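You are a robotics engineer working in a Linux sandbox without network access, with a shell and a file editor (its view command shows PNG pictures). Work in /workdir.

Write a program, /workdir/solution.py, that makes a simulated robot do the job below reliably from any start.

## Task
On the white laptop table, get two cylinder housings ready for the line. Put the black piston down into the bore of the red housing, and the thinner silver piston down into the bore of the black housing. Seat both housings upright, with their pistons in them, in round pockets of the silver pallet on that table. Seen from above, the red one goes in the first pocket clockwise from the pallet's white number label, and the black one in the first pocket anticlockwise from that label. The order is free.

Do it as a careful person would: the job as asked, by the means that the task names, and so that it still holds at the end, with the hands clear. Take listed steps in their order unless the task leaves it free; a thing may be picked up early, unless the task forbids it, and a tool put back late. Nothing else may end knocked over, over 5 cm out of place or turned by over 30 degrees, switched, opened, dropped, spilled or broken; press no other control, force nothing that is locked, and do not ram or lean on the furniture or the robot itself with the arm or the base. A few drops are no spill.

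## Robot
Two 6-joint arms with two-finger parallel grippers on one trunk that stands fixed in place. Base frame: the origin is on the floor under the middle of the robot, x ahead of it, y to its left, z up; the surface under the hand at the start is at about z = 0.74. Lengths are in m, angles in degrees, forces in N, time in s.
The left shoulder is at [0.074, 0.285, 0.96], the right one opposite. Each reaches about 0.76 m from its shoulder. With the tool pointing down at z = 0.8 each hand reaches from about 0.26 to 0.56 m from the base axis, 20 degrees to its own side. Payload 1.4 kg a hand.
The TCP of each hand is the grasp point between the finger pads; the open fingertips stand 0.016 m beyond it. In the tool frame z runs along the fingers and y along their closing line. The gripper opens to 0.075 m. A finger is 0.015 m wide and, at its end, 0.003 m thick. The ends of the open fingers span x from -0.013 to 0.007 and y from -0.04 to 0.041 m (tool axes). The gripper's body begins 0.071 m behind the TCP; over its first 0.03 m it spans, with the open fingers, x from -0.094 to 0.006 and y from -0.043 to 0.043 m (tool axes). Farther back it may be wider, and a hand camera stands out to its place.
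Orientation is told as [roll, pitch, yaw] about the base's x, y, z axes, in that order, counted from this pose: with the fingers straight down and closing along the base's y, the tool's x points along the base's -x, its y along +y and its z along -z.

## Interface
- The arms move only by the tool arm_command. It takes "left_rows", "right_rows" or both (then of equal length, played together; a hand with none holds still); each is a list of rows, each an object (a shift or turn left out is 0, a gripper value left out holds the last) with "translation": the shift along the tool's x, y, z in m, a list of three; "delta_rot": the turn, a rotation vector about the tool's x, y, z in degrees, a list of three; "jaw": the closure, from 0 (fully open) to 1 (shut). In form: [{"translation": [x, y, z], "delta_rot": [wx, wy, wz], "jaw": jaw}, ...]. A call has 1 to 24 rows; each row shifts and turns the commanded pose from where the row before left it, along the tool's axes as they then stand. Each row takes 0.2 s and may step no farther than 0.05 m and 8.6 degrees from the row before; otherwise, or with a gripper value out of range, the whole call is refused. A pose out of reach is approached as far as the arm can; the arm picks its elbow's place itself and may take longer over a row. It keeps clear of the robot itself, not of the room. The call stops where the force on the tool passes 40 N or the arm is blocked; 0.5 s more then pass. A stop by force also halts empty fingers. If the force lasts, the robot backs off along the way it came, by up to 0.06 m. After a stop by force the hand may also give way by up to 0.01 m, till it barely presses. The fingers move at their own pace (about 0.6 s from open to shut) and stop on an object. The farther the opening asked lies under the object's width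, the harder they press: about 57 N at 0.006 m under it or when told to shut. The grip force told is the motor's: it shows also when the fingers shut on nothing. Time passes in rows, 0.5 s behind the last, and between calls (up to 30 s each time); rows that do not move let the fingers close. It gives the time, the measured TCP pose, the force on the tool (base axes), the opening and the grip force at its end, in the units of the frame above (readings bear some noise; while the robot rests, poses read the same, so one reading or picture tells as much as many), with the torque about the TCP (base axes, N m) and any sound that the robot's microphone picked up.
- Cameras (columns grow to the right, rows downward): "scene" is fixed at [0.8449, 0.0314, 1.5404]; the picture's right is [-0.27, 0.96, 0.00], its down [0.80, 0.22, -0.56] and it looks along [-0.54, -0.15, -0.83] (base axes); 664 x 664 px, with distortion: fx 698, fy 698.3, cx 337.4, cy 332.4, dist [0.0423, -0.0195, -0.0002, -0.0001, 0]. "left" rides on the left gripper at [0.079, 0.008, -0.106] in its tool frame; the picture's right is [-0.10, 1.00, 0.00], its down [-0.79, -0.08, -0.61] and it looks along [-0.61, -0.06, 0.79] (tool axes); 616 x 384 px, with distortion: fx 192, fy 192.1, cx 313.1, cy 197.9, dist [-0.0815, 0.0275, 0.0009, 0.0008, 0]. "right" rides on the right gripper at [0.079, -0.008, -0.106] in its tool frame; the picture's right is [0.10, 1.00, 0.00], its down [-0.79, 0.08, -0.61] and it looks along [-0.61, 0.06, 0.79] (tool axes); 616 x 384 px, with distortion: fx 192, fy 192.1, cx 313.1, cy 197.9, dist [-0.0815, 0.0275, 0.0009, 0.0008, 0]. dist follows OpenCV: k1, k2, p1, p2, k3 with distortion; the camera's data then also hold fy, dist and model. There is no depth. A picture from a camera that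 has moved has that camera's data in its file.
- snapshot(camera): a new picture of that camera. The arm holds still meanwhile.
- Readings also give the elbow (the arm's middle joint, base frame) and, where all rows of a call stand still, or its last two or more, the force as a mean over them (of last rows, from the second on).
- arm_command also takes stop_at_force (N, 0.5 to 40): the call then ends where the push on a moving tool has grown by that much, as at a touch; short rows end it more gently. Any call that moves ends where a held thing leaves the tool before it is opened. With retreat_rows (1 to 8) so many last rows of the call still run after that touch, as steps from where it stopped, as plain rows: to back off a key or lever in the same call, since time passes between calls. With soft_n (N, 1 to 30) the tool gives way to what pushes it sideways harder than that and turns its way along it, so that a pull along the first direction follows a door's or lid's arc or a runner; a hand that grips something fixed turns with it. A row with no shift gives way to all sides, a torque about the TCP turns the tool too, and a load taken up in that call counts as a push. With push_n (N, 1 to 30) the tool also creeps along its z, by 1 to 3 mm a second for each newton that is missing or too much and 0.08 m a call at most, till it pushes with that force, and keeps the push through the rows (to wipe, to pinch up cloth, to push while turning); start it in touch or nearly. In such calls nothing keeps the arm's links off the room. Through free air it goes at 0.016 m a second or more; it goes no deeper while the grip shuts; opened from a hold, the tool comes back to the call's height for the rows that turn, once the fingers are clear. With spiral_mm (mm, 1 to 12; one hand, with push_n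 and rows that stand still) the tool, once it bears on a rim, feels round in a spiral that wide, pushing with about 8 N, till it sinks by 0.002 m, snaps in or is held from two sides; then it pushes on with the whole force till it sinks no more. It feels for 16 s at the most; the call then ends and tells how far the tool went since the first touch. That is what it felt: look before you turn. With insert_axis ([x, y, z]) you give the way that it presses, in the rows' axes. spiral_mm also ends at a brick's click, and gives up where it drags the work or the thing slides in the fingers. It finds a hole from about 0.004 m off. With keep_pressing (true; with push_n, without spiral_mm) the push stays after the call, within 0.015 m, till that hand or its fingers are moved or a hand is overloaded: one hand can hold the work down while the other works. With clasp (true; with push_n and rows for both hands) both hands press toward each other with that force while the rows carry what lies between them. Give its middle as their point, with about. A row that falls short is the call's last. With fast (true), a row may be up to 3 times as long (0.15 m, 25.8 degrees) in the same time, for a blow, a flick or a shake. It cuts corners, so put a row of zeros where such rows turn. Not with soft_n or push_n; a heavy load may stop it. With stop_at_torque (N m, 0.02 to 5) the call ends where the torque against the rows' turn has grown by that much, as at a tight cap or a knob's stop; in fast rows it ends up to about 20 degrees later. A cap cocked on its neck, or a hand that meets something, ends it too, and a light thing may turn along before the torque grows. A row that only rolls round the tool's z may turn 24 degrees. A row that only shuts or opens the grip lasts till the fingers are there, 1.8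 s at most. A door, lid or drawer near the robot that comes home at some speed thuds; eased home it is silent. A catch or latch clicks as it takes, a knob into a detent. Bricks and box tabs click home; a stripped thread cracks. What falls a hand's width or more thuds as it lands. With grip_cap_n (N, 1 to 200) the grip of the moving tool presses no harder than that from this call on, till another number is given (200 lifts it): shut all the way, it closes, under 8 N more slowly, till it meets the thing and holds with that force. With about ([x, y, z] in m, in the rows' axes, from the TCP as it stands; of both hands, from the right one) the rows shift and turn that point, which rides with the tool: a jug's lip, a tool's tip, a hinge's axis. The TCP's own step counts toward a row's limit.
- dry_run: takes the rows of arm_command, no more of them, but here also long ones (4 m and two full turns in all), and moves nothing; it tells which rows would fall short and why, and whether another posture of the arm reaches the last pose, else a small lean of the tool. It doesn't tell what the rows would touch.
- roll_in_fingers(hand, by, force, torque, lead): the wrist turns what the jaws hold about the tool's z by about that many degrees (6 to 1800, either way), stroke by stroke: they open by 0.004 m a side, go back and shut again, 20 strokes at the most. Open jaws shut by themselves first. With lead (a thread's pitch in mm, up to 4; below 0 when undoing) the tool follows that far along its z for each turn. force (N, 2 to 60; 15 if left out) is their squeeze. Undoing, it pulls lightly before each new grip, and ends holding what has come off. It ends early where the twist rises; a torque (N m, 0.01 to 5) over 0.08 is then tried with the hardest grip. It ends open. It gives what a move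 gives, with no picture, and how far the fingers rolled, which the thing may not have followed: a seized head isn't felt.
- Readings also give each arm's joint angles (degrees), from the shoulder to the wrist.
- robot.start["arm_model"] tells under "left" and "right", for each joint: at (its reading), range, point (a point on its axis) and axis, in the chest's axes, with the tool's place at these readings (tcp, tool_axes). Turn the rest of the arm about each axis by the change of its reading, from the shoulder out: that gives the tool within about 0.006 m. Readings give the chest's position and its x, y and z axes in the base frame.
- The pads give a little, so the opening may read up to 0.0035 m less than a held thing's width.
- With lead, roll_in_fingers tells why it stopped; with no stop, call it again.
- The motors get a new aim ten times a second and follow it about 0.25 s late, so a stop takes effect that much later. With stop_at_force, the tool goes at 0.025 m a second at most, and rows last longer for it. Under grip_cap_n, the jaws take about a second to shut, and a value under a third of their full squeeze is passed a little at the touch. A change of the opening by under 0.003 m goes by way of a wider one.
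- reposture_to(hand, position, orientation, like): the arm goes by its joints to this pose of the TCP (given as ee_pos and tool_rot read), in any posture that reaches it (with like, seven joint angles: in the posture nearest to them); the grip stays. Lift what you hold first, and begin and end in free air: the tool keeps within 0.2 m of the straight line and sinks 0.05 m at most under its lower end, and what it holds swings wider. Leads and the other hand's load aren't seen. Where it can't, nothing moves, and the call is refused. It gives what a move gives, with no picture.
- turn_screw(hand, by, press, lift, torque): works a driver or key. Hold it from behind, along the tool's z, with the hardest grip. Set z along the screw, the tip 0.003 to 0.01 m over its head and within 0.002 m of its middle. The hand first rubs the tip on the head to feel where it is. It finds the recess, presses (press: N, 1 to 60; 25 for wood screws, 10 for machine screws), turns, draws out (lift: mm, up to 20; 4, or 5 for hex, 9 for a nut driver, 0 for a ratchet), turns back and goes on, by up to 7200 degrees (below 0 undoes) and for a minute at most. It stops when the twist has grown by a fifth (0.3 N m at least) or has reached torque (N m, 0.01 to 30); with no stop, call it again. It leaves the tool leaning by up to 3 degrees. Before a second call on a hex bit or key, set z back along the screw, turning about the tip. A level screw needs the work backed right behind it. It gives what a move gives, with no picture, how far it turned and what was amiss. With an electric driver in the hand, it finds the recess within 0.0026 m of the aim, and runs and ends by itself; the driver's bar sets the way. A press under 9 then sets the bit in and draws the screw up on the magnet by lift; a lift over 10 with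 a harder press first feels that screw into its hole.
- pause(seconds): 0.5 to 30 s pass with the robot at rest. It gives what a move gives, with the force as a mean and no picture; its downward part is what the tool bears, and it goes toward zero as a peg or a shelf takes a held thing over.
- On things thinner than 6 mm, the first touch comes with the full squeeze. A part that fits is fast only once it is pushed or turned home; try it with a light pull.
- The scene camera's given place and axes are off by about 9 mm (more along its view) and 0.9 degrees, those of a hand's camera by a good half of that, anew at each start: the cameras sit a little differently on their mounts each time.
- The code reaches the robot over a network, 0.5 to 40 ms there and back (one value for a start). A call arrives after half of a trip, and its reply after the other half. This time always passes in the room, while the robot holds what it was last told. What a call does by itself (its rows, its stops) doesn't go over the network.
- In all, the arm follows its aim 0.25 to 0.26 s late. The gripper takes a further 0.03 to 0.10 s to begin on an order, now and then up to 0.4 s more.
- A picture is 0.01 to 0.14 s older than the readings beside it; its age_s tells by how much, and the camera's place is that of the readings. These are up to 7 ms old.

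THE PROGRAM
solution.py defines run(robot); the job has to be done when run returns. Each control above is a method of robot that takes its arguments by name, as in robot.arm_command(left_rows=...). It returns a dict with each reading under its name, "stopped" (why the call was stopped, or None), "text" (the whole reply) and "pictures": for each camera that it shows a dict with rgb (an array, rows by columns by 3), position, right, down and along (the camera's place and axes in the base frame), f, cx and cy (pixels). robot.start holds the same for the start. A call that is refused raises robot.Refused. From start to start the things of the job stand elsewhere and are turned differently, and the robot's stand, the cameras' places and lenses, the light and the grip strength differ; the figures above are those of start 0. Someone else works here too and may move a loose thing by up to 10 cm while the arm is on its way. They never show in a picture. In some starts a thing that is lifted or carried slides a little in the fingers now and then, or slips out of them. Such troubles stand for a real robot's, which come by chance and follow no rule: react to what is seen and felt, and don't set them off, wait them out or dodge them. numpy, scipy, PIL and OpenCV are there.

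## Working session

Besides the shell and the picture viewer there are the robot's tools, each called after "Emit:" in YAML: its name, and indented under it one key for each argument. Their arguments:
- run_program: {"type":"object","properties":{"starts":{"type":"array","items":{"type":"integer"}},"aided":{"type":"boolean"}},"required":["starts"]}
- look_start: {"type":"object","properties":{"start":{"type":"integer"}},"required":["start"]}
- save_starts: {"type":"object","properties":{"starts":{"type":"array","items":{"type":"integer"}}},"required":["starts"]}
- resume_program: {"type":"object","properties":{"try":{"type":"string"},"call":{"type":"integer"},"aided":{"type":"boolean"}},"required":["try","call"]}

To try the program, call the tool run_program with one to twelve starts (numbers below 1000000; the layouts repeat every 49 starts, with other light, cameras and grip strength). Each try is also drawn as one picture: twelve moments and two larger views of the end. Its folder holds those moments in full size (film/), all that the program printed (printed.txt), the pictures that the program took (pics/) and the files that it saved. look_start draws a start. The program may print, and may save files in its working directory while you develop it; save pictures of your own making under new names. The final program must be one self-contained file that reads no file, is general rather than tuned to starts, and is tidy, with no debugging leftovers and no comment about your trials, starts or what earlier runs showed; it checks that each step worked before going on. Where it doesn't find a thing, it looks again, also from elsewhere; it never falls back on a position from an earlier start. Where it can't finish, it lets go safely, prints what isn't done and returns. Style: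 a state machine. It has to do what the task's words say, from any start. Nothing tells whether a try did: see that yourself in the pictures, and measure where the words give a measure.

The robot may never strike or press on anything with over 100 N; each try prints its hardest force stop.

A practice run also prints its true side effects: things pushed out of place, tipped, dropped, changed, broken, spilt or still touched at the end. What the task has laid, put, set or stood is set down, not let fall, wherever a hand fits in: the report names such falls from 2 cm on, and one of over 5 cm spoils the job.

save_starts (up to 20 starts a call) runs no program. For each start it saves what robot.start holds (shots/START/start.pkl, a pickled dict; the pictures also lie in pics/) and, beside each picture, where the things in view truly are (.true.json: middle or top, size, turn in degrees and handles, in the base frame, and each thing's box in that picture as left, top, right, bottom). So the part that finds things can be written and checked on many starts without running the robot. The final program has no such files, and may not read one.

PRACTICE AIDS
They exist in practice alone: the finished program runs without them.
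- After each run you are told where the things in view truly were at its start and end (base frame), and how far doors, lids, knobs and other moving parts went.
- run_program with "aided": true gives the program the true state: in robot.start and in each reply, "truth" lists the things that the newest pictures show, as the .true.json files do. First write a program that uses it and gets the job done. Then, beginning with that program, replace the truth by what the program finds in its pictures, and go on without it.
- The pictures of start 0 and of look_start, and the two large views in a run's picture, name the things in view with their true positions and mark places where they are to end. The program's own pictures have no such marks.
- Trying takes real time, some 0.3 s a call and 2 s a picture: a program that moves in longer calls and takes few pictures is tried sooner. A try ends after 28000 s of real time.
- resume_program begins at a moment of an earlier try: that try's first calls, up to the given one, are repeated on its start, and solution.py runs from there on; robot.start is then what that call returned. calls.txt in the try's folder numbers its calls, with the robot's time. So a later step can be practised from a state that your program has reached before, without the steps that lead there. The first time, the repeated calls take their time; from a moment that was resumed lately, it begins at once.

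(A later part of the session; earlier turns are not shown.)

```bash
cd /workdir/dev; cat src/55_world.py src/65_watch.py
```

```text
# ---------------------------------------------------------------- what stands where

@dataclass
class Solid:
    """A box, or a cylinder about its z axis: the pose of its middle and its half sizes."""
    pose: np.ndarray
    half: np.ndarray
    is_round: bool = False

    def distance(self, points):
        local = np.abs((points - self.pose[:3, 3]) @ self.pose[:3, :3])
        beyond = [local[..., axis] - self.half[axis] for axis in range(3)]
        if self.is_round:
            beyond[:2] = [np.hypot(local[..., 0], local[..., 1]) - self.half[0]]
        return np.sqrt(sum(gap.clip(0) ** 2 for gap in beyond)) + np.maximum.reduce(beyond).clip(None, 0)

    def blocks(self, starts, ends):
        """Whether the straight ways between these points pass through it; a cylinder counts as a box."""
        start, step = (starts - self.pose[:3, 3]) @ self.pose[:3, :3], (ends - starts) @ self.pose[:3, :3] + 1e-12
        near, far = np.sort([(-self.half - start) / step, (self.half - start) / step], 0)
        return np.maximum(near.max(-1), 0) < np.minimum(far.min(-1), 1)


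def box(pose, low, high):
    """A box by two opposite corners, in mm in a frame."""
    low, high = np.array(low) * MM, np.array(high) * MM
    return Solid(pose @ frame((low + high) / 2), (high - low) / 2)


TABLE = box(frame(TABLE_Z * Z), (-900, -1200, -200), (1500, 1200, 0))
HOUSING_TOP_Z = Pallet.top_z - Pallet.pocket_depth + RED_HOUSING.height
FLOORS = (TABLE_Z, Pallet.top_z, HOUSING_TOP_Z, TABLE_Z + Cell.laptop_height)


class World:
    """The poses of the cell, the pallet and the parts, as far as they are known."""
    pocket_sides = {RED_HOUSING: -1, BLACK_HOUSING: 1}      # clockwise and anticlockwise from the label
    housing_for = {BLACK_PISTON: RED_HOUSING, SILVER_PISTON: BLACK_HOUSING}

    def __init__(self):
        self.cell = self.pallet = None
        self.laptop = Laptop()
        self.parts = {}
        self.handled, self.placed = set(), set()
        self.ends_told = set()                      # housings of which it has been seen which end is open
        self.failed_grips = defaultdict(list)       # of each part, the tool's axes
        self.false_finds = defaultdict(list)        # of each part, places where it proved not to be

    def seat(self, part):
        """The pose in which a part is to end."""
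        if part.kind == "housing":
            return self.pallet @ frame([*Pallet.pocket * [1, self.pocket_sides[part]], -Pallet.pocket_depth])
        housing = self.housing_for[part]
        return (self.parts[housing] if housing in self.placed else self.seat(housing)) @ frame(BORE_FLOOR * Z)

    def over_pallet(self, place):
        return self.pallet is not None and np.all(np.abs(carry(inverse(self.pallet), place)[:2]) < Pallet.half_size)

    def on_pallet(self):
        return {part: pose for part, pose in self.parts.items() if self.over_pallet(part.middle(pose))}

    def move_pallet(self, pose):
        """Take a new pose of the pallet; what stands on it goes with it."""
        pose = levelled(pose, Pallet.top_z)
        for part, before in self.on_pallet().items():
            self.parts[part] = pose @ inverse(self.pallet) @ before
        self.pallet = pose

    def floor_at(self, place):
        """Height of what a part would stand on at a place; None off the table."""
        if self.over_pallet(place):
            seated = self.placed.intersection(self.pocket_sides)
            taken = any(length((self.seat(housing)[:3, 3] - place)[:2]) < housing.radius for housing in seated)
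            return HOUSING_TOP_Z if taken else Pallet.top_z
        spot = tuple(map(float, carry(inverse(self.cell), place)[:2]))
        for area, height in ((Cell.laptop, Cell.laptop_height), (Cell.table, 0)):
            if cv2.pointPolygonTest(np.float32(area), spot, False) > 0:
                return TABLE_Z + height
        return None

    def furniture(self):
        """The laptop's base, plug and lead, the next station, and the robot's own beam, trunk and shoulders."""
        solids = [box(self.cell, (-370, -12, 0), (0, 250, 24)),
                  box(self.cell, (0, 152, 0), (36, 168, 30)),
                  box(self.cell, (445, -500, -200), (1200, 290, 85)),
                  box(self.cell, (520, -500, 0), (1200, 290, 250)),
                  box(frame(), (-60, -425, 825), (190, 425, 895)),
                  box(frame(), (-60, -60, 825), (60, 60, 1400)),
                  *(Solid(frame([0.06, y, 0.985]), np.array([0.07, 0.07, 0.095]), True) for y in (-0.3, 0.3))]
        for start, end in zip(Cell.lead, Cell.lead[1:]):
            stretch = self.cell @ frame([*start, 0], turn(bearing(end - start) * Z))
            solids.append(box(stretch, (0, -4, 0), (length(end - start) / MM, 4, 15 if start[0] < 0.1 else 10)))
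        return solids

    def lid_zone(self):
        """The space round and under the laptop's lid, which the hand enters only on the way to a grasp."""
        overhangs = self.laptop.angle > 100 * DEG
        return box(self.cell @ self.laptop.lid, (-370, -4, -14), (12, 262, 200 if overhangs else 14))

    def obstacles(self, without=()):
        """All that stands on or over the table: the furniture, the laptop's lid, the pallet and the parts."""
        solids = self.furniture()
        if Screen not in without:
            solids.append(box(self.cell @ self.laptop.lid, (-370, -4, -4), (0, 250, 7)))
        if self.pallet is not None:
            solids.append(box(self.pallet, (*-Pallet.half_size / MM, -41), (*Pallet.half_size / MM, 0)))
        for part, pose in self.parts.items():
            if part not in without:
                half = np.array([part.radius, part.radius, 0.5 * part.height])
                solids.append(Solid(pose @ frame(half[2] * Z), half, True))
        return solids


def ball(place, size):
    return place + size * np.r_[np.eye(3), -np.eye(3)]


def screened(solids, eyes, place, size=10 * MM):
    """For each eye, the share of a ball round a place that those solids hide which are not at the place itself."""
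    others = [solid for solid in solids if solid.distance(place) > 3 * MM]
    return np.any([solid.blocks(ball(place, size), eyes[..., None, :]) for solid in others], 0).mean(-1)
# ---------------------------------------------------------------- keeping track

PALLET_SUPPORT = 0.45
PALLET_NOISE = [0.5 * MM] * 3 + [0.15 * DEG] * 3
PART_NOISE = [1 * MM] * 6
ARM_ERROR = 12 * MM                             # the most by which a thing seems to move from one posture to another
HEIGHT, PLACE, HEIGHT_AND_TILT, WHOLE_POSE = [2], [0, 1, 2], [2, 3, 4], [0, 1, 2, 3, 4, 5]
SURE, LIKELY, POSSIBLE = 0.82, 0.68, 0.55       # merits of a part's fit


def discover(view, world, part, centre, half, least):
    """Look for a part within `half` of a place, on all that it might rest on; whether it has the least merit."""
    solids = world.obstacles([part])
    taken = [(other.middle(pose), other.radius + 4 * MM) for other, pose in world.parts.items()
             if other not in world.placed | {part}]
    taken += [(place, 15 * MM) for place in world.false_finds[part] if least < SURE]

    def possible(place, floor):
        return (world.floor_at(place) == floor and view.scale(place) * part.radius > 4.8
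                and all(length((place - middle)[:2]) > size for middle, size in taken)
                and screened(solids, view.eye, np.r_[place[:2], floor + part.height], 0) == 0)

    found, housing = None, world.housing_for.get(part)
    for floor in FLOORS:
        if floor != TABLE_Z and part not in world.handled:
            least = max(least, SURE)
        if floor != HOUSING_TOP_Z:
            fit = search_part(view, part, centre, half, floor, functools.partial(possible, floor=floor))
        elif housing in world.placed:
            fit = fit_resting(view, part.perched, [world.seat(housing)[:3, 3]], 16 * MM, floor - 2 * MM)
        else:
            continue
        if fit and fit.merit > least and possible(part.middle(fit.pose), floor):
            found, least = come_to_rest(part, fit.pose, fit.covariance, floor), fit.merit + 0.05
        if found is not None and least > 0.95:
            break
    if found is not None:
        world.parts[part] = found
        world.ends_told.discard(part)
    return found is not None


def come_to_rest(part, pose, covariance, floor):
    """A fitted pose brought onto its floor, mostly along the line of sight, where the fit is least sure."""
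    pose = shifted(pose, covariance[:3, 2] / (covariance[2, 2] + PART_NOISE[2] ** 2) * (floor - part.lowest(pose)))
    upright = abs(pose[2, 2]) > np.cos(8 * DEG)
    return part.resting(part.middle(pose), np.sign(pose[2, 2]) * Z if upright else pose[:3, 2], floor)


class Observer:
    """Brings the world and an arm's offsets up to date from that arm's pictures."""

    def __init__(self, arm, world):
        self.arm, self.world = arm, world

    def pallet(self, view, held=()):
        """Whether the pallet shows within a finger's width of where it was."""
        clear = view.without([*self.world.on_pallet().items(), *held])
        shifts = grid(span(15 * MM, MM), span(15 * MM, MM), span(5 * MM, 5 * MM))
        turned = self.world.pallet @ frame(rotation=turns(Z, span(3 * DEG, 3 * DEG)))
        guesses = [best_shift(clear, Pallet, guess, shifts)[0] for guess in turned]
        fit = max((fit_outline(clear, Pallet, guess, [5 * MM] * 3 + [1.5 * DEG] * 3, reach=3) for guess in guesses),
                  key=lambda fit: fit.evidence)
        if fit.support < 0.9 * PALLET_SUPPORT or fit.evidence < 20:
            return False
        level = levelled(fit.pose, Pallet.top_z)
        self.world.move_pallet(self.arm.correct(view, fit, level, HEIGHT_AND_TILT, PALLET_NOISE))
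        return True

    def laptop(self, view):
        """Place the laptop anew, if enough of its corner shows."""
        clear = view.without(self.world.parts.items())
        steps = span(18 * MM, 1.5 * MM)
        guess, _ = best_shift(clear, self.world.laptop, self.world.cell, grid(steps, steps, [0]))
        fit = fit_outline(clear, self.world.laptop, guess, [5 * MM, 5 * MM, 1.5 * MM, 0.5 * DEG, 0.5 * DEG, DEG])
        if fit.support > 0.55 and fit.evidence > 40:
            self.world.cell = levelled(fit.pose, TABLE_Z)

    def lid(self, view, angles):
        """Whether the laptop's screen shows near one of these angles of the lid; if so, the laptop is placed anew."""
        world, steps = self.world, span(18 * MM, 3 * MM)
        shifts = grid(steps, steps, span(6 * MM, 6 * MM))
        starts = sorted((best_shift(view, Screen, lid, shifts) for lid in world.cell @ Laptop(angles).lid),
                        key=lambda start: -start[1])
        fit = max((fit_outline(view, Screen, guess, [5 * MM] * 3 + [1.5 * DEG] * 3) for guess, _ in starts[:3]),
                  key=lambda fit: fit.evidence)
        if fit.support < 0.6 or fit.seen < 0.3:
            return False
        lid = self.arm.correct(view, fit, world.cell @ world.laptop.lid, HEIGHT, PART_NOISE)
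        world.cell = levelled(lid, TABLE_Z)
        world.laptop = Laptop(angle_between(lid[:3, 1], world.cell[:3, 1]))
        return True

    def in_front_hidden(self, view, place):
        """A copy of the view without the parts that are nearer than a place."""
        distance = length(place - view.eye) - 3 * MM
        return view.without((part, pose) for part, pose in self.world.parts.items()
                            if length(part.middle(pose) - view.eye) < distance)

    def part(self, view, part, half, anew=False, known=HEIGHT):
        """Whether a loose part shows within `half` of where it was, or None if that place is out of sight.

        `anew` also asks how it lies. In the `known` directions, a small difference is put down to the arm.
        """
        world = self.world
        on_pallet = part in world.on_pallet()
        if on_pallet:
            self.pallet(view)
        before = world.parts[part]
        middle = part.middle(before)
        floor = world.floor_at(middle) or TABLE_Z
        may_be_sunk = on_pallet and part.kind == "housing" and before[2, 2] > 0.7
        shape = part.sunk if may_be_sunk else part.perched if floor == HOUSING_TOP_Z else part
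        clear = shape.undisturbed(self.in_front_hidden(view, middle), middle)
        fit = fit_part(clear, shape, [before], half, 2 * DEG if tilt_of(before) < DEG else 6 * DEG)
        if anew and not may_be_sunk:
            fit = max(fit, fit_resting(clear, shape, [middle], half, floor), key=lambda fit: fit.merit)
        _, pixels, _ = in_picture(clear, shape.outline(carry(inverse(before), view.eye)), before)
        in_sight = clear.shows(pixels).mean() - screened(world.obstacles(), view.eye, middle, 8 * MM) > 0.6
        if fit.merit < (POSSIBLE if in_sight else SURE):
            return False if in_sight else None
        pose = fit.pose
        if fit.merit > LIKELY and not on_pallet:
            known = known if length(part.middle(pose) - middle) < ARM_ERROR else HEIGHT
            pose = self.arm.correct(view, fit, part.resting(middle, pose[:3, 2], floor), known, PART_NOISE)
        if not may_be_sunk:
            pose = come_to_rest(part, pose, fit.covariance, floor)
        world.parts[part] = self.ends(view, part, pose) if anew and part.kind == "housing" else pose
        return True

    def ends(self, view, part, pose):
        """A housing's new pose with the open end where the picture shows it, or else where it was."""
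        told, kept = right_way_up(view, part, pose), pose[:3, 2] @ self.world.parts[part][:3, 2]
        if told is not None:
            self.world.ends_told.add(part)
            return told
        if abs(kept) < 0.8:
            self.world.ends_told.discard(part)
        return pose if kept > -0.2 else end_for_end(part, pose)

    def neighbours(self, view, part):
        """Place anew the loose parts near a part, which the fingers must miss."""
        world, place = self.world, self.world.parts[part][:3, 3]
        for other, pose in list(world.parts.items()):
            if other != part and other not in world.on_pallet() and length(pose[:3, 3] - place) < 0.12:
                fit = fit_part(view, other, [pose], 16 * MM, 2 * DEG if tilt_of(pose) < DEG else 6 * DEG)
                if fit.merit > LIKELY:
                    world.parts[other] = come_to_rest(other, fit.pose, fit.covariance, other.lowest(pose))

    def hold(self, view, part, hold):
        """The hold as the picture shows it; the part may have sunk or turned between the pads."""
        tool, shape = self.arm.tool, part.aloft
        gripped = frame(carry(hold, part.grip_point))
        closing = tool[:3, 1]
        across = unit(np.cross(closing, part.middle(tool @ hold) - view.eye))
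        shifts = grid(np.arange(-4, 21) * MM, span(2 * MM, MM)) @ [closing * closing[2] - Z, across]
        turned = tool @ gripped @ frame(rotation=turns(Y, span(35 * DEG, 7 * DEG))) @ inverse(gripped) @ hold
        starts = sorted((best_shift(view, shape, guess, shifts) for guess in turned), key=lambda start: -start[1])
        guesses = [tool @ hold] + [pose for pose, _ in starts[:3]]
        axes = np.c_[across, closing, np.cross(across, closing)]
        spread = np.array([1.5 * MM, 0.5 * MM, 0.6 * MM, 0.5 * DEG, 2 * DEG, 0.5 * DEG])
        kept, *slid = (fit_outline(view, shape, guess, spread, axes, 3) for guess in guesses)
        best = max(kept, *slid, key=lambda fit: 1.2 * fit.evidence + 3 if fit is kept else fit.evidence)
        if best.support < 0.3:
            return hold
        seen = inverse(tool) @ best.pose
        return hold_with(seen[:3, 3], lean_of(seen[:3, 2]))

    def housing(self, view, part, held=()):
        """Whether a housing may be in its pocket; where it shows well, it is placed anew."""
        clear, seat = view.without(held), self.world.seat(part)
        fit = fit_outline(clear, part.sunk, seat, [0.8 * MM] * 2 + [0.2 * MM] + [0.3 * DEG] * 3, reach=2.5)
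        if fit.support > 0.3:
            self.world.parts[part] = fit.pose
        return fit.support > 0.3 or fit.seen < 0.3 or likeness(clear, part.sunk, seat) > 0.5

    def seating(self, view, part):
        """How much better a housing fits down in its pocket than otherwise, from -1 to 1, and the best other pose."""
        seat, shape = self.world.seat(part), part.sunk
        on_rim = [part.resting(seat[:3, 3] - MM * way, unit(Z + 0.115 * way), seat[2, 3])
                  for way in heading(np.arange(6) * 60 * DEG)]
        spread = [0.4 * MM] * 2 + [0.2 * MM] + [0.3 * DEG] * 3
        down, *rivals = (fit_outline(view, shape, pose, spread, reach=2) for pose in [seat, *on_rim])
        loose = fit_part(view, shape, [shifted(seat, Pallet.pocket_depth * Z), *on_rim], 12 * MM, 4 * DEG)
        off_seat = length(loose.pose[:3, 3] - seat[:3, 3]) > 3.5 * MM or tilt_of(loose.pose) > 4 * DEG
        if off_seat and loose.merit > POSSIBLE:
            rivals.append(loose)
        rival = max(rivals, key=lambda fit: fit.evidence)
        if max(down.support, rival.support) < 0.35:
            return (0.0 if likeness(view, shape, seat) > 0.65 else -0.5), None
        return (down.evidence - rival.evidence) / max(down.evidence, rival.evidence), rival.pose

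    def piston_seated(self, view, part):
        """Whether a piston's rod is as low in the bore as it can be, with nothing of its colour on the housing."""
        seat, housing = self.world.seat(part), self.world.housing_for[part]
        shifts = grid(span(MM, 0.5 * MM), span(MM, 0.5 * MM), np.arange(-3, 26) * MM)
        pose, score = best_shift(view, RodEnd(part), seat, shifts)
        radii = np.mean([radius for radius, _ in housing.rings]), housing.radius - 3.5 * MM
        face = np.vstack([ring(radius, housing.height - BORE_FLOOR, 36, 0)[:, :3] for radius in radii])
        face = face[~part.covers(face, carry(inverse(seat), view.eye))]
        pixels = view.project(np.vstack([carry(seat, face), carry(pose, ring(3 * MM, part.height, 12, 0)[:, :3])]))
        face, end = np.split(np.log(sample(view.rgb @ RodEnd.channel, pixels) + 10) * (1 if part.shiny else -1), [-12])
        contrast = end.mean() - np.median(face)
        strays = np.mean(face - np.median(face) > 0.6 * contrast)
        return score > 8.5 and pose[2, 3] - seat[2, 3] < 5 * MM and contrast > 0.55 and strays < 0.13
```

```bash
cd /workdir/dev; cat src/40_arm.py; diff -r bak/src_028 src | head -250
```

```text
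# ---------------------------------------------------------------- one arm

FULL_OPEN = 0.075
GRIP_FORCE = 30
ROW_SHIFT, ROW_TURN, ROWS_A_CALL = 0.04, 8 * DEG, 24
STICTION = np.array([0.22, 0.7, 0.6, 0.4, 0.3, 0.25]) * DEG     # how far a joint trails its aim
OFFSET_DRIFT, DRIFT_SPAN = 1 * DEG, 50 * DEG                    # how much the offsets change, over how far a move
MOST_DROOP, MOST_SHORTFALL = 1.5 * DEG, 25 * MM                 # of a joint and of the tool, with nothing in the way
SWING, WRIST_YAW, ROLL = 0, 4, 5


class Interrupted(Exception):
    """A move ended early: the arm met something, fell short or lost what it held."""


class Arm:
    """Moves one arm and keeps an estimate of how its true pose differs from the readings.

    `offsets` holds what is to be added to the six joint readings and to the x and y of the shoulder, `doubt` their
    covariance. They change with the posture, so away from the last picture they fall back to their usual values.
    """

    def __init__(self, robot, side):
        self.robot, self.side = robot, side
        self.shoulder = np.array([*robot.start["arm_model"][side]["point"][0][:2], SHOULDER_Z])
        self.take(robot.start)
        self.aim, self.droop = self.read.copy(), np.zeros(6)
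        self.mount = inverse(tool_pose(self.shoulder, self.read)) @ camera_pose(robot.start["pictures"][side])
        self.offsets = np.zeros(8)
        self.doubt = np.diag([3 * DEG] * 6 + [0.015] * 2) ** 2
        self.usual_offsets, self.usual_doubt = self.offsets, self.doubt
        self.calibrated = False
        self.last_seen_at = self.read
        self.stopped_at = []

    def take(self, reply):
        roll, pitch, yaw = np.radians(reply[self.side + "_tool_rot"])
        rotation = turn(yaw * Z) @ turn(pitch * Y) @ turn(roll * X) @ TOOL_DOWN
        self.read = solve_joints(self.shoulder, frame(reply[self.side + "_ee_pos"], rotation), stretch=True)
        self.width, self.told_joints = reply[self.side + "_width"], list(reply[self.side + "_joint angles"])

    @property
    def base(self):
        return self.shoulder + [*self.offsets[6:], 0]

    @property
    def joints(self):
        return self.read + self.offsets[:6]

    @property
    def tool(self):
        return tool_pose(self.base, self.joints)

    def posture(self, tool):
        """Joint angles for a pose of the tool, or for the nearest that the stretched arm reaches."""
        joints = solve_joints(self.base, tool, stretch=True)
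        return np.clip(joints - self.offsets[:6], JOINT_LOW, JOINT_HIGH) + self.offsets[:6]

    def call(self, control, **arguments):
        try:
            reply = control(**arguments)
        except self.robot.Refused as refusal:
            raise Interrupted(str(refusal)) from refusal
        self.take(reply)
        if reply["stopped"] or "out of reach" in reply["text"]:
            self.aim = self.read
            self.stopped_at.append(self.joints)
            raise Interrupted(reply["stopped"] or "out of reach")

    def play(self, rows, **options):
        self.call(self.robot.arm_command, **{self.side + "_rows": rows}, **options)

    def anchor(self):
        """Command the tool's present pose outright. Rows count from the commanded pose, which a stop leaves unknown."""
        aim = np.clip(self.read + self.droop, JOINT_LOW, JOINT_HIGH)
        pose = tool_pose(self.shoulder, aim)
        angles = Rotation.from_matrix(pose[:3, :3] @ TOOL_DOWN.T).as_euler("xyz", degrees=True)
        self.call(self.robot.reposture_to, hand=self.side, position=pose[:3, 3].tolist(), orientation=angles.tolist(),
                  like=self.told_joints)
        self.aim = aim

    def command(self, aims):
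        """Play joint aims, one a row."""
        for first in range(0, len(aims), ROWS_A_CALL):
            batch = aims[first:first + ROWS_A_CALL]
            poses = [tool_pose(self.shoulder, aim) for aim in [self.aim, *batch]]
            steps = [inverse(before) @ after for before, after in zip(poses, poses[1:])]
            self.play([{"translation": step[:3, 3].tolist(), "delta_rot": (turn_of(step[:3, :3]) / DEG).tolist()}
                       for step in steps])
            self.aim = batch[-1]

    def rows_to(self, start, end, pace):
        """Joint aims on the straight line between two postures, in steps that a row may take."""
        for count in itertools.count(1):
            aims = np.linspace(start, end, count + 1)
            origins, axes = link_frames(self.shoulder, aims)[-1]
            cosines = (np.sum(axes[1:] * axes[:-1], (1, 2)) - 1) / 2
            if length(np.diff(origins, axis=0)).max() <= pace * ROW_SHIFT and cosines.min() >= np.cos(pace * ROW_TURN):
                return list(aims[1:])

    def travel(self, postures, pace, frozen=(), in_air=True):
        """Go through true postures, aiming past each by what the joints' friction holds back.

        In free air, what is missing at the end tells how far the joints droop there.
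        """
        aims, start = [self.aim], self.joints
        for before, posture in zip([start, *postures], postures):
            aim = posture - self.offsets[:6] + self.droop + STICTION * np.tanh((posture - before) / (0.15 * DEG))
            aim[list(frozen)] = (self.read + self.droop)[list(frozen)]
            aims += self.rows_to(aims[-1], aim, pace)
        self.command(aims[1:])
        if in_air:
            if length((tool_pose(self.base, postures[-1]) - self.tool)[:3, 3]) > MOST_SHORTFALL:
                self.stopped_at.append(self.joints)
                raise Interrupted("something holds the arm back")
            moved = np.abs(postures[-1] - start) > 0.5 * DEG
            self.droop = (self.droop + 0.6 * moved * (postures[-1] - self.joints)).clip(-MOST_DROOP, MOST_DROOP)

    def move(self, tool, pace=0.3, in_air=True):
        """Take the tool to a pose nearby on a straight line."""
        start = self.tool
        shares = np.linspace(0, 1, int(length((tool - start)[:3, 3]) / 0.015) + 2)[1:]
        self.travel([self.posture(between(start, tool, share)) for share in shares], pace, in_air=in_air)

    def home_in(self, tool, tolerance):
        """Move to a pose nearby, and once or twice again if the tool comes to rest off it."""
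        for _ in range(3):
            if length(tool[:3, 3] - self.tool[:3, 3]) > tolerance:
                self.move(tool, 0.25)

    def rise(self, height):
        self.move(shifted(self.tool, height * Z), in_air=False)

    def nudge(self, point, goal, direction):
        """Bring a point of the tool frame level with a goal along one direction, by shaking a single joint."""
        at_rest = self.read + self.droop
        for _ in range(4):
            place = carry(self.tool, point)
            error = (goal - place) @ direction
            if abs(error) < 0.4 * MM:
                break
            joint = WRIST_YAW if abs(error) < 4 * MM else SWING
            step = error / (jacobian(self.base, self.joints, place)[:3, joint] @ direction)
            at_rest[joint] = self.read[joint] + self.droop[joint] + step
            swings = np.sign(step) * STICTION[joint] * np.array([3, -2.6, 2.3, -1.9, 1.6, -1.2, 0])
            self.command(list(at_rest + np.outer(swings, np.eye(6)[joint])))

    def set_opening(self, opening):
        """Ease the joints' strain, so that nothing jerks, then move the fingers and wait for them."""
        self.command(self.rows_to(self.aim, self.read + self.droop, 0.5))
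        row = {"jaw": float(np.clip(1 - opening / FULL_OPEN, 0, 1))}
        for _ in range(5):
            before = self.width
            self.play([row], grip_cap_n=GRIP_FORCE)
            if abs(self.width - opening) < 1.5 * MM or abs(self.width - before) < 0.4 * MM:
                break

    def keep_calibration(self):
        self.usual_offsets, self.usual_doubt = self.offsets, self.doubt + np.diag([OFFSET_DRIFT] * 6 + [0, 0]) ** 2
        self.calibrated = True

    def look(self):
        picture = self.robot.snapshot(camera=self.side)["pictures"][self.side]
        moved = length((self.read - self.last_seen_at) * [1, 1, 1, 1, 1, 0.5]) + 2 * DEG
        if self.calibrated:
            kept = np.exp(-0.5 * (moved / DRIFT_SPAN) ** 2)
            self.offsets = kept * self.offsets + (1 - kept) * self.usual_offsets
            self.doubt = kept ** 2 * self.doubt + (1 - kept ** 2) * self.usual_doubt
        else:
            self.doubt = self.doubt + np.diag([OFFSET_DRIFT * moved / DRIFT_SPAN] * 6 + [0, 0]) ** 2
        self.last_seen_at = self.read
        view = View(picture, self.tool @ self.mount)
        Fingers(self.width).hide(view, self.tool)
        return view

    def would_show(self, points, opening):
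        """Whether points of the tool frame would be in the hand's picture, with the fingers at this opening."""
        view = View(self.robot.start["pictures"][self.side], self.mount)
        Fingers(opening).hide(view, frame())
        return view.shows(view.project(points), 12)

    def correct(self, view, fit, truth, known, noise):
        """Improve the offsets by a fit whose true pose is known in some components of its twist.

        The view is moved with the arm, and the fit's pose is returned as it then stands.
        """
        seen = inverse(view.pose) @ fit.pose
        slopes = np.c_[jacobian(self.base, self.joints, fit.pose[:3, 3]), np.eye(6, 2)][known]
        spread = slopes @ self.doubt @ slopes.T + (fit.covariance + np.diag(noise) ** 2)[np.ix_(known, known)]
        gain = self.doubt @ slopes.T @ np.linalg.inv(spread)
        self.offsets = self.offsets + gain @ twist_between(fit.pose, truth)[known]
        self.doubt = self.doubt - gain @ slopes @ self.doubt
        view.pose = self.tool @ self.mount
        return view.pose @ seen

    def find_mount(self, view):
        """Place the camera on the hand from where it sees the open fingers; whether they were clear."""
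        fingers, bare = Fingers(self.width), copy.copy(view)
        bare.pose, bare.hidden = self.mount, 0 * view.hidden
        shifts = grid(span(0.016, MM), span(0.016, MM), span(0.012, 3 * MM)) @ self.mount[:3, :3].T
        guess, _ = best_shift(bare, fingers, frame(), shifts)
        fit = fit_outline(bare, fingers, guess, [0.01] * 3 + [0.3 * DEG] * 3, reach=3)
        if fit.support < 0.55:
            return False
        self.mount = inverse(fit.pose) @ self.mount
        view.pose, view.hidden = self.tool @ self.mount, bare.hidden
        fingers.hide(view, self.tool)
        return True
diff -r bak/src_028/30_shapes.py src/30_shapes.py
207a208,219
> class Screen(Shape):
>     """The white part of the laptop's screen, in the frame of the lid: y runs up the lid, z out of its back."""
>     faint = 10.0
>     edges = placed_outline(frame(-3 * MM * Z),
>                            polygon(np.array([[-355, 20], [-15, 20], [-15, 208], [-355, 208]]) * MM, 5 * MM, -1))
> 
>     @classmethod
>     def outline(cls, eye):
>         return cls.edges
> 
> 
> @dataclass
209a222
>     angle: float = 125 * DEG                            # by which the lid is open
211c224
<     lid = frame(29 * MM * Z, turn(125 * DEG * X))       # y runs up the lid, z out of its back
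---
>     hinge = 29 * MM * Z
213d225
<     screen = np.array([[-15, 200, -3], [-15, 20, -3], [-120, 20, -3]]) * MM
215,217c227,232
<     @classmethod
<     def outline(cls, eye):
<         beside, _, behind = carry(inverse(cls.lid), eye)
---
>     @property
>     def lid(self):
>         return frame(self.hinge, turns(X, self.angle))
> 
>     def outline(self, eye):
>         beside, _, behind = carry(inverse(self.lid), eye)
219c234
<                for z, out in zip(cls.lid_faces, (-1, 1)) if (beside > 0) != ((behind - z) * out > 0)]
---
>                for z, out in zip(self.lid_faces, (-1, 1)) if (beside > 0) != ((behind - z) * out > 0)]
221c236
<             lid += [line(*cls.screen[:2], 36, X, -1), line(*cls.screen[1:], 24, -Y, -1)]
---
>             lid.append(Screen.edges[(Screen.edges[:, 0] > -0.12) & (Screen.edges[:, 1] < 0.2)])
226c241
<         return np.vstack([placed_outline(cls.lid, edges) for edges in lid] + base)
---
>         return np.vstack([placed_outline(self.lid, edges) for edges in lid] + base)
diff -r bak/src_028/55_world.py src/55_world.py
41a42
>         self.laptop = Laptop()
81c82
<         """The laptop with its lid, plug and lead, the next station, and the robot's own beam, trunk and shoulders."""
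---
>         """The laptop's base, plug and lead, the next station, and the robot's own beam, trunk and shoulders."""
83d83
<                   box(self.cell @ Laptop.lid, (-370, -4, -4), (0, 250, 7)),
97c97,98
<         return box(self.cell @ Laptop.lid, (-370, -4, -14), (12, 262, 200))
---
>         overhangs = self.laptop.angle > 100 * DEG
>         return box(self.cell @ self.laptop.lid, (-370, -4, -14), (12, 262, 200 if overhangs else 14))
100c101
<         """All that stands on or over the table: the furniture, the pallet and the parts."""
---
>         """All that stands on or over the table: the furniture, the laptop's lid, the pallet and the parts."""
101a103,104
>         if Screen not in without:
>             solids.append(box(self.cell @ self.laptop.lid, (-370, -4, -4), (0, 250, 7)))
diff -r bak/src_028/60_plan.py src/60_plan.py
35a36,38
> # The open fingers straddle the top of the laptop's lid. The far pad draws it forward and the near fingertip pushes
> # it back: for each way, the point of the tool and the point of the lid that touch.
> LID_TOUCHES = {-1: np.array([(0, 37.5, -6), (0, 246, 7)]) * MM, 1: np.array([(0, -37.5, 16), (0, 228, -5)]) * MM}
106a110,127
> @dataclass
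> class Stroke:
>     axes: np.ndarray            # of the tool in the cell's frame, while the lid is upright
>     on_tool: np.ndarray
>     on_lid: np.ndarray
> 
>     def tool(self, cell, angle, clear=0.0):
>         """The tool's pose for an angle of the lid, with which it turns a little; `clear` draws it back."""
>         axes = turns(X, 0.3 * (angle - 90 * DEG)) @ self.axes
>         touch = carry(Laptop(angle).lid, self.on_lid)
>         return cell @ frame(touch - np.einsum("...ij,...j", axes, self.on_tool + clear * Z), axes)
> 
>     def angle(self, cell, tool):
>         """The angle of the lid if the finger bears on it."""
>         touch = carry(inverse(cell) @ tool, self.on_tool) - Laptop.hinge
>         return bearing(touch[1:]) - bearing(self.on_lid[1:])
> 
> 
244a266,281
> 
>     def stroke(self, goal):
>         """The best way to swing the laptop's lid to an angle, or None."""
>         start = self.world.laptop.angle
>         way = np.sign(goal - start)
>         along, leans, sides = grid(np.arange(-330, -20, 20) * MM, np.arange(15, 46, 3) * DEG, [-1, 1]).T
>         on_tool, on_lid = LID_TOUCHES[way]
>         strokes = Stroke(tool_axes(-90 * DEG, leans, sides * 90 * DEG), on_tool + np.outer(sides - 1, on_tool * Y),
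>                          on_lid + np.outer(along, X))
>         tools = [strokes.tool(self.world.cell, angle, clear)
>                  for angle in np.linspace(start - way * 4 * DEG, goal, 5) for clear in (0, 60 * MM)]
>         costs = self.close_strain(np.array(tools), FULL_OPEN, without=[Screen], near_lid=True).max(0) + 10 * leans ** 2
>         best = costs.argmin()
>         if np.isfinite(costs[best]):
>             return Stroke(strokes.axes[best], strokes.on_tool[best], strokes.on_lid[best])
>         return None
diff -r bak/src_028/65_watch.py src/65_watch.py
74,75c74,75
<         guess, _ = best_shift(clear, Laptop, self.world.cell, grid(steps, steps, [0]))
<         fit = fit_outline(clear, Laptop, guess, [5 * MM, 5 * MM, 1.5 * MM, 0.5 * DEG, 0.5 * DEG, DEG])
---
>         guess, _ = best_shift(clear, self.world.laptop, self.world.cell, grid(steps, steps, [0]))
>         fit = fit_outline(clear, self.world.laptop, guess, [5 * MM, 5 * MM, 1.5 * MM, 0.5 * DEG, 0.5 * DEG, DEG])
77a78,92
> 
>     def lid(self, view, angles):
>         """Whether the laptop's screen shows near one of these angles of the lid; if so, the laptop is placed anew."""
>         world, steps = self.world, span(18 * MM, 3 * MM)
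>         shifts = grid(steps, steps, span(6 * MM, 6 * MM))
>         starts = sorted((best_shift(view, Screen, lid, shifts) for lid in world.cell @ Laptop(angles).lid),
>                         key=lambda start: -start[1])
>         fit = max((fit_outline(view, Screen, guess, [5 * MM] * 3 + [1.5 * DEG] * 3) for guess, _ in starts[:3]),
>                   key=lambda fit: fit.evidence)
>         if fit.support < 0.6 or fit.seen < 0.3:
>             return False
>         lid = self.arm.correct(view, fit, world.cell @ world.laptop.lid, HEIGHT, PART_NOISE)
>         world.cell = levelled(lid, TABLE_Z)
>         world.laptop = Laptop(angle_between(lid[:3, 1], world.cell[:3, 1]))
>         return True
```

```bash
cd /workdir/dev; cat dbg.py; echo ------; cat q3.py; echo -----; cat viz.py; echo ----; cat lidm.py; cat flow.sh; cat pl.py
```

```text
# ---- debugging tail
import pickle, time
np.set_printoptions(precision=1, suppress=True, linewidth=200)
LOG, TEXT, CUR = [], open('log.txt', 'w'), dict(t=0, truth=None, job=None, state='')
def say(*a): print(*a, file=TEXT, flush=True)
import builtins
def print(*a, **k):
    builtins.print(*a, **k)
    if 'file' not in k: builtins.print('    PRINT', *a, file=TEXT, flush=True)
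def truth_of(p):
    ts = CUR['truth'] or []
    get = lambda n: [t for t in ts if t['name'].startswith(n)]
    c = get({'black housing': 'small-bore housing', 'black piston': 'large piston', 'silver piston': 'small piston'}.get(str(p), 'large-bore housing'))
    k = get('fourth pocket' if p in (RED_HOUSING, BLACK_PISTON) else 'second pocket')
    if not c or not k: return ''
    t = min(c, key=lambda t: length(np.subtract(t['centre'], k[0]['top'])))
    return f"TRUE {(np.subtract(t['centre'], k[0]['top']) / MM).round()} t{t['tilt']}"
def keep(view, kind, **more):
    J = CUR['job']
    LOG.append(dict(k='look', n=sum(e['k'] == 'look' for e in LOG), kind=kind, state=CUR['state'], part=str(J.part), rgb=view.rgb.astype(np.uint8), t=CUR['t'],
                    view={k: x for k, x in vars(view).items() if k not in ('rgb', 'light', 'smoothed')}, parts={str(p): x for p, x in J.world.parts.items()},
                    pallet=J.world.pallet, cell=J.world.cell, hold=J.hold, truth=CUR['truth'], placed=[str(p) for p in J.world.placed], **more))
    say('    look', LOG[-1]['n'], kind)
class Spy:
    def __init__(s, robot): s.r = robot; s.start = robot.start; s.Refused = robot.Refused; s.calls = 0
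    def __getattr__(s, name):
        def call(**k):
            r = getattr(s.r, name)(**k); s.calls += 1
            CUR['t'] = r.get('time_s', CUR['t']); CUR['truth'] = r.get('truth', CUR['truth']); CUR['reply'] = r
            if name == 'reposture_to' and CUR['state'] != 'survey': say('    anchored', r['stopped'])
            if name == 'arm_command':
                side = 'left' if 'left_rows' in k else 'right'
                LOG.append(dict(k='cmd', call=s.calls, state=CUR['state'], rows=len(k[side + '_rows']), t=CUR['t'], f=r[side + '_contact_force'], pos=r[side + '_ee_pos'], w=r[side + '_width']))
                if r['stopped'] or 'out of reach' in r['text'] or 'sound' in r['text']: say('    STOP/SOUND', r['stopped'], [l for l in r['text'].split('\n') if 'reach' in l or 'sound' in l], r[side + '_contact_force'])
            return r
        return call
def wrap(cls, name, after=None, before=None):
    f = getattr(cls, name)
    def g(self, *a, **k):
        b = before and before(self, *a, **k)
        r = f(self, *a, **k)
        if after: after(r, b, self, *a, **k)
        return r
    g.__name__ = name; setattr(cls, name, g)
wrap(Arm, 'look', lambda v, b, A: keep(v, A.side, read=A.read, width=A.width, mount=A.mount, offsets=A.offsets, tool=A.tool, doubt=A.doubt.copy(), shoulder=A.shoulder))
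wrap(Job, 'scene_view', lambda v, b, J: keep(v, 'scene'))
def state_before(J, name):
    if name == 'land': say(f'    finger height {finger_height(J.hold)/MM:.1f}')
    CUR['state'] = name; say(f"{CUR['t']:6.1f} c{J.robot.calls} {name} {J.part} {J.arm.side[0]} w{J.arm.width/MM:.1f} q{(J.arm.read/DEG).round()} cpu{time.process_time():.0f}")
    if name == 'approach':
        T = J.grasp.tool(J.part, J.world.parts[J.part]); ax = J.world.parts[J.part][:3, 2]
        say(f'    grasp cost {J.grasp.cost:.1f} lean {lean_of(ax@T[:3,:3])/DEG:.0f} skew {np.arcsin(ax@T[:3,1])/DEG:.0f} far {(J.grasp.stops[0]-J.grasp.stops[2])[:3,3]/MM} at {J.world.parts[J.part][:3,3]/MM} tilt {tilt_of(J.world.parts[J.part])/DEG:.0f}')
    if name == 'grip': say('    grasp error (tool)', (J.arm.tool[:3, 3] - J.grasp.tool(J.part, J.world.parts[J.part])[:3, 3]) @ J.arm.tool[:3, :3] / MM)
    if name == 'land': say(f'    slide cost {J.step.cost:.1f} tilt {J.step.tilt/DEG:.0f} off', off(J), 'droop', J.arm.droop / DEG)
def off(J):
    u = heading(J.step.plane); return np.array([u, np.cross(Z, u), Z]) @ ((J.arm.tool @ J.hold)[:3, 3] - J.planner.entry(J.part)) / MM
for n in 'survey choose calibrate find_pallet search examine approach grip lift carry align land slide inspect put_aside recover give_up finish'.split():
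    wrap(Job, n, before=functools.partial(state_before, name=n))
wrap(Job, 'press', lambda r, b, J, *a: say('    pressed to', off(J), CUR['reply'][J.arm.side + '_contact_force']))
def travelled(r, b, A, postures, pace, frozen=(), in_air=True):
    e = length((tool_pose(A.base, postures[-1]) - A.tool)[:3, 3]) / MM
    LOG.append(dict(k='travel', state=CUR['state'], in_air=in_air, short=e, res=postures[-1] - A.joints, q=A.read, droop=A.droop))
    if in_air and e > 8: say(f'    short by {e:.0f}', (postures[-1] - A.joints) / DEG)
wrap(Arm, 'travel', travelled)
wrap(Arm, 'nudge', None, lambda A, *a: say('    before nudge', off(CUR['job'])))
wrap(Arm, 'find_mount', lambda r, b, A, v: say('    mount', r, A.mount[:3, 3] / MM))
wrap(Arm, 'correct', lambda r, b, A, v, fit, truth, known, noise: say(f'    correct sup {fit.support:.2f} ev {fit.evidence:.0f} dev', (twist_between(fit.pose, truth) * np.r_[[1e3] * 3, [57.3] * 3])[known], 'offs', A.offsets * np.r_[[57.3] * 6, 1e3, 1e3]))
wrap(Observer, 'pallet', lambda r, b, O, *a: say('    pallet', r, 'moved', (twist_between(b, O.world.pallet) * np.r_[[1e3] * 3, [57.3] * 3])[[0, 1, 5]]), lambda O, *a: O.world.pallet)
wrap(Observer, 'part', lambda r, b, O, v, p, *a, **k: say('    part', r, 'moved', (O.world.parts[p][:3, 3] - b[:3, 3]) / MM, f'tilt {tilt_of(O.world.parts[p])/DEG:.0f}'), lambda O, v, p, *a, **k: O.world.parts[p])
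wrap(Observer, 'hold', lambda r, b, O, v, p, h: say('    hold', r[:3, 3] / MM, f'lean {lean_of(r[:3,2])/DEG:.1f} change', (r[:3, 3] - h[:3, 3]) / MM, f'{(lean_of(r[:3,2])-lean_of(h[:3,2]))/DEG:.1f}', 'KEPT' if r is h else '', f'est {((O.arm.tool@r@frame(.5*p.height*Z))[:3,3]-O.world.seat(O.world.housing_for.get(p,p))[:3,3])/MM} t{tilt_of(O.arm.tool@r)/DEG:.0f}' if CUR['state'] == 'align' else '', truth_of(p) if CUR['state'] == 'align' else ''))
wrap(Observer, 'seating', lambda r, b, O, v, p: say(f'    seating {r[0]:.2f}', truth_of(p)))
wrap(Observer, 'housing', lambda r, b, O, v, p, *a: say('    housing', r, (O.world.parts[p][:3, 3] - O.world.seat(p)[:3, 3]) / MM, f'tilt {tilt_of(O.world.parts[p])/DEG:.1f}'))
wrap(Observer, 'piston_seated', lambda r, b, O, v, p: say('    piston', r, CUR['shift'], truth_of(p)))
def spy_fn(name, after):
    f = globals()[name]
    def g(*a, **k):
        r = f(*a, **k); after(r, *a, **k); return r
    globals()[name] = g
spy_fn('best_shift', lambda r, v, sh, g, s: isinstance(sh, RodEnd) and CUR.update(shift=((r[0][:3, 3] - g[:3, 3]) / MM, round(float(r[1]), 1))))
spy_fn('fit_part', lambda r, v, p, g, *a, **k: CUR['state'] not in ('survey', 'search') and say(f'      fit {p} x{len(g)}', r and f'merit {r.merit:.2f} sup {r.support:.2f} seen {r.seen:.2f} ev {r.evidence:.0f} z {r.pose[2,3]/MM:.1f} tilt {tilt_of(r.pose)/DEG:.1f}'))
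spy_fn('search_part', lambda r, v, p, c, h, fl, *a: r and r.merit > .5 and say(f'      search {p} floor {fl:.3f} merit {r.merit:.2f} sup {r.support:.2f}', r.pose[:3, 3] / MM, round(tilt_of(r.pose) / DEG)))
wrap(Observer, 'laptop', lambda r, b, O, v: say('    laptop moved', (twist_between(b, O.world.cell) * np.r_[[1e3] * 3, [57.3] * 3])[[0, 1, 5]]), lambda O, v: O.world.cell)
spy_fn('discover', lambda r, v, W, p, *a: say('    discover', p, r, r and W.parts[p][:3, 3] / MM, r and round(tilt_of(W.parts[p]) / DEG)))
spy_fn('search_pallet', lambda r, *a: say(f'    search_pallet {r.support:.2f}', r.pose[:3, 3] / MM, round(bearing(r.pose[:3, 0]) / DEG)))
def run(robot):
    J = CUR['job'] = Job(Spy(robot))
    try: J.run()
    except Exception:
        import traceback; say(traceback.format_exc()); raise
    finally: pickle.dump(LOG, open('log.pkl', 'wb'))
------
from pl import *
np.set_printoptions(precision=1,suppress=True,linewidth=200)
for s in (5,17,1,13,19,7,0,38):
    W=world_of(s);R=Fake(s);A=Arm(R,'left' if s==38 else 'right');A.calibrated=True;A.width=.075
    print(s,'shoulder in cell',carry(inverse(W.cell),A.base)/MM)
    for a,b in ((125,78),(78,125)):
        W.laptop=Laptop(a*DEG);P=Planner(A,W);S=P.stroke(b*DEG)
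        if S is None: print('  none');continue
        o=f'  {a} x {S.on_lid[0]/MM:.0f} on_tool {S.on_tool/MM} '
        for ang in (a,b):
            T=S.tool(W.cell,ang*DEG);o+=f' | lean {np.arccos(-T[2,2])/DEG:.0f} finger-y {(inverse(W.cell)@T)[1,:3]@S.on_tool/MM:.0f} q {solve_joints(A.base,T)/DEG} chk {S.angle(W.cell,T)/DEG:.0f}'
        print(o)
        o=f'     parked strain {P.strain(parked(A)[None],.024,(.02,.03))}'
        for x,lean in ((-60,50),(-120,50)):
            tgt=carry(W.cell@W.laptop.lid,[x*MM,.11,0]);q=P.viewpoint(tgt,.26,lean*DEG,0,0,.02,np.zeros((0,4)))
            if q is None: o+=' | none';continue
            T=tool_pose(A.base,q);eye=carry(inverse(W.cell@W.laptop.lid),(T@A.mount)[:3,3])
            o+=f' | eye {eye/MM} seen {A.would_show(carry(inverse(T)@W.cell@W.laptop.lid,Screen.edges[:,:3]),.075).mean():.2f} q {(q/DEG).round()}'
        print(o)
-----
from lib import *
from common import montage,load,truth
import pickle
np.set_printoptions(precision=2,suppress=True,linewidth=200)
def show(view,items,size=300,pad=8,gain=None,box=None):
    U=[];W=[]
    for shape,pose in items:
        e=shape.outline(carry(inverse(pose),view.eye));P,uv,n=in_picture(view,e,pose)
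        off,st=nearest_steps(view.light@shape.channel,uv,n,e[:,9],1.5)
        U.append(uv);W.append(np.where(view.shows(uv),st**2/(st**2+shape.faint**2)/(1+(off/.375)**2),-1))
    uv=np.vstack(U);w=np.concatenate(W)
    c=(uv.min(0)+uv.max(0))/2;h=(uv.max(0)-uv.min(0)).max()/2+pad
    if box: c,h=np.array(box[:2]),box[2]
    z=size/(2*h);lo=c-h
    im=cv2.warpAffine(view.rgb,np.float32([[z,0,-lo[0]*z],[0,z,-lo[1]*z]]),(size,size),flags=cv2.INTER_CUBIC).clip(0,255)
    im=(255*(im/255)**.6 if gain is None else np.clip(150+(im/(np.median(im.reshape(-1,3),0)+1)-1)*150*gain,0,255)).astype(np.uint8)
    for a,k in zip(uv,w): cv2.circle(im,tuple(((a-lo)*z*8).clip(-1e5,1e5).astype(int)),8,(0,255,0) if k>.3 else (255,0,0) if k>=0 else (0,0,255),-1,cv2.LINE_AA,3)
    return im

def view_of(e):
    v=View.__new__(View);vars(v).update(e['view']);v.rgb=e['rgb'].astype(np.float32);v.light=(v.rgb/255)**GAMMA;v.smoothed=functools.cache(lambda c:cv2.GaussianBlur(v.rgb@np.float32(c),(0,0),.8));return v
def log(run): return pickle.load(open(f'/workdir/runs/{run}/log.pkl','rb'))
NAMED={str(p):p for p in PARTS}
def looks(run): return [e for e in log(run) if e['k']=='look']
def tr(e,name,k=0):
    t=[t for t in e['truth'] if t['name']==name]
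    return t[k] if len(t)>k else None
def restore(e):
    A=Arm.__new__(Arm);A.side=e['kind']
    if 'read' in e: A.read=e['read'];A.width=e['width'];A.mount=e['mount'];A.offsets=e['offsets'].copy();A.doubt=e['doubt'].copy();A.shoulder=e['shoulder']
    W=World();W.cell=e['cell'];W.pallet=e['pallet'];W.parts={NAMED[k]:v for k,v in e['parts'].items()};W.placed={NAMED[k] for k in e['placed']}
    return A,W,view_of(e)
def true_part(e,part):
    ts=e['truth'] or []
    name={'black housing':'small-bore housing','black piston':'large piston','silver piston':'small piston'}.get(str(part),'large-bore housing')
    c=[t for t in ts if t['name']==name]
    if name=='large-bore housing':
        r=tr(e,'housing red')
        if r is None: return None if part==RED_HOUSING or len(c)!=1 else c[0]
        near=[t for t in c if length(np.subtract(t['centre'],r['top']))<.02]
        c=near if part==RED_HOUSING else [t for t in c if t not in near]
    return c[0] if c else None
----
from viz import *
import sys
for run in sys.argv[1:]:
    last=None
    for e in looks(run):
        t=tr(e,'laptop lid')
        if t:
            if last and t['now']!=last[0]: print(run,'lid',last,'->',t['now'],e['n'],e['state'],e['part'],e['t'])
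            last=(t['now'],e['n'],e['state'],e['t'])
#!/bin/bash
# flow.sh run from_t to_t : compact state flow
grep -E "^ *[0-9.]+ c[0-9]+|seating|discover|PRINT|STOP|part False|pallet False|housing False|piston False" /workdir/runs/$1/log.txt | awk -v a=${2:-0} -v b=${3:-99999} '/^ *[0-9.]+ c[0-9]+/{t=$1} t>=a&&t<=b' | sed -E 's/ cpu[0-9]+//; s/ +/ /g; s/ w[0-9.]+ q.*//; s/^ //; s/\.[0-9] c[0-9]+ / /; s/housing/h/g; s/piston/p/g; s/black /b/g; s/silver /s/g; s/red /r/g; s/False False False/no/; s/moved.*//; s/\[ +/[/; s/discover [a-z]+/disc/' | awk '{printf "%s|", $0} END{print ""}'
from d4 import *
class Fake:
    Refused=Exception
    def __init__(s,k): s.start=load(k)
def world_of(s):
    cam,cell,pal=C[s];T=truth(s);W=World();W.cell=shifted(room(T),.74*Z) if 'laptop lid' in T else cell
    if 'carrier pallet' in T: t=T['carrier pallet'][0];W.pallet=frame([*t['centre'][:2],.781],turn(t['yaw']*DEG*Z))
    else: W.pallet=levelled(pal,.781)
    v=View(load(s)['pictures']['scene'],cam)
    for p,t in true_parts(T).items():
        ax=Z
        if t['tilt']>8:
            f=search_part(v,p,np.array(t['centre']),.03,TABLE_Z,lambda p:True);ax=f.pose[:3,2]
        W.parts[p]=p.resting(t['centre'],ax,TABLE_Z)
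    return W
def plan_all(s):
    W=world_of(s);R=Fake(s);arms=[Arm(R,'right'),Arm(R,'left')];o=f'{s:2d}';t0=time.time()
    base=arms[s==38].base;order=sorted((RED_HOUSING,BLACK_HOUSING),key=lambda p:-length((W.seat(p)[:3,3]-base)[:2]))+[BLACK_PISTON,SILVER_PISTON]
    for p in order:
        for A in (arms[::-1] if s==38 else arms):
            P=Planner(A,W);g=P.grasp(p)
            if g: break
        o+=f" |{p.colour[0]}{p.kind[0]}{'L' if A.side=='left' else ''} "
        if not g: o+='NONE'
        else:
            pose=W.parts[p];T=g.tool(p,pose);H=squared_up(p,inverse(T)@pose);sl=P.slide(p,H);q=solve_joints(A.base,T)/DEG
            sk=np.arcsin(T[:3,1]@pose[:3,2])/DEG
            o+=f"c{g.cost:.1f} l{lean_of(H[:3,2])/DEG:.0f}"+(f" y{q[4]:.0f},{q[5]:.0f}" if abs(q[4])+abs(q[5])>30 else '')+(f" sk{sk:.0f}" if abs(sk)>3 else '')+(' b' if g.bite<.004 else '')
            if sl and sl.cost<DETOUR_COST+1: o+=(f" t{sl.tilt/DEG:.0f}" if round(sl.tilt/DEG) not in(8,20) else '')+(f" s{(sl.spin-sl.plane)/DEG:.0f}" if abs(sl.spin-sl.plane)>.1 else '')
            else: d=P.set_down(p,H);o+=f" DOWN t{tilt_of(d.pose)/DEG:.0f}"
        W.parts[p]=W.seat(p)
    print(o,f'{time.time()-t0:.0f}s',flush=True)
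if __name__=='__main__':
    for s in (range(int(sys.argv[1]),49,2) if len(sys.argv)==2 else map(int,sys.argv[2:])): plan_all(s)
```

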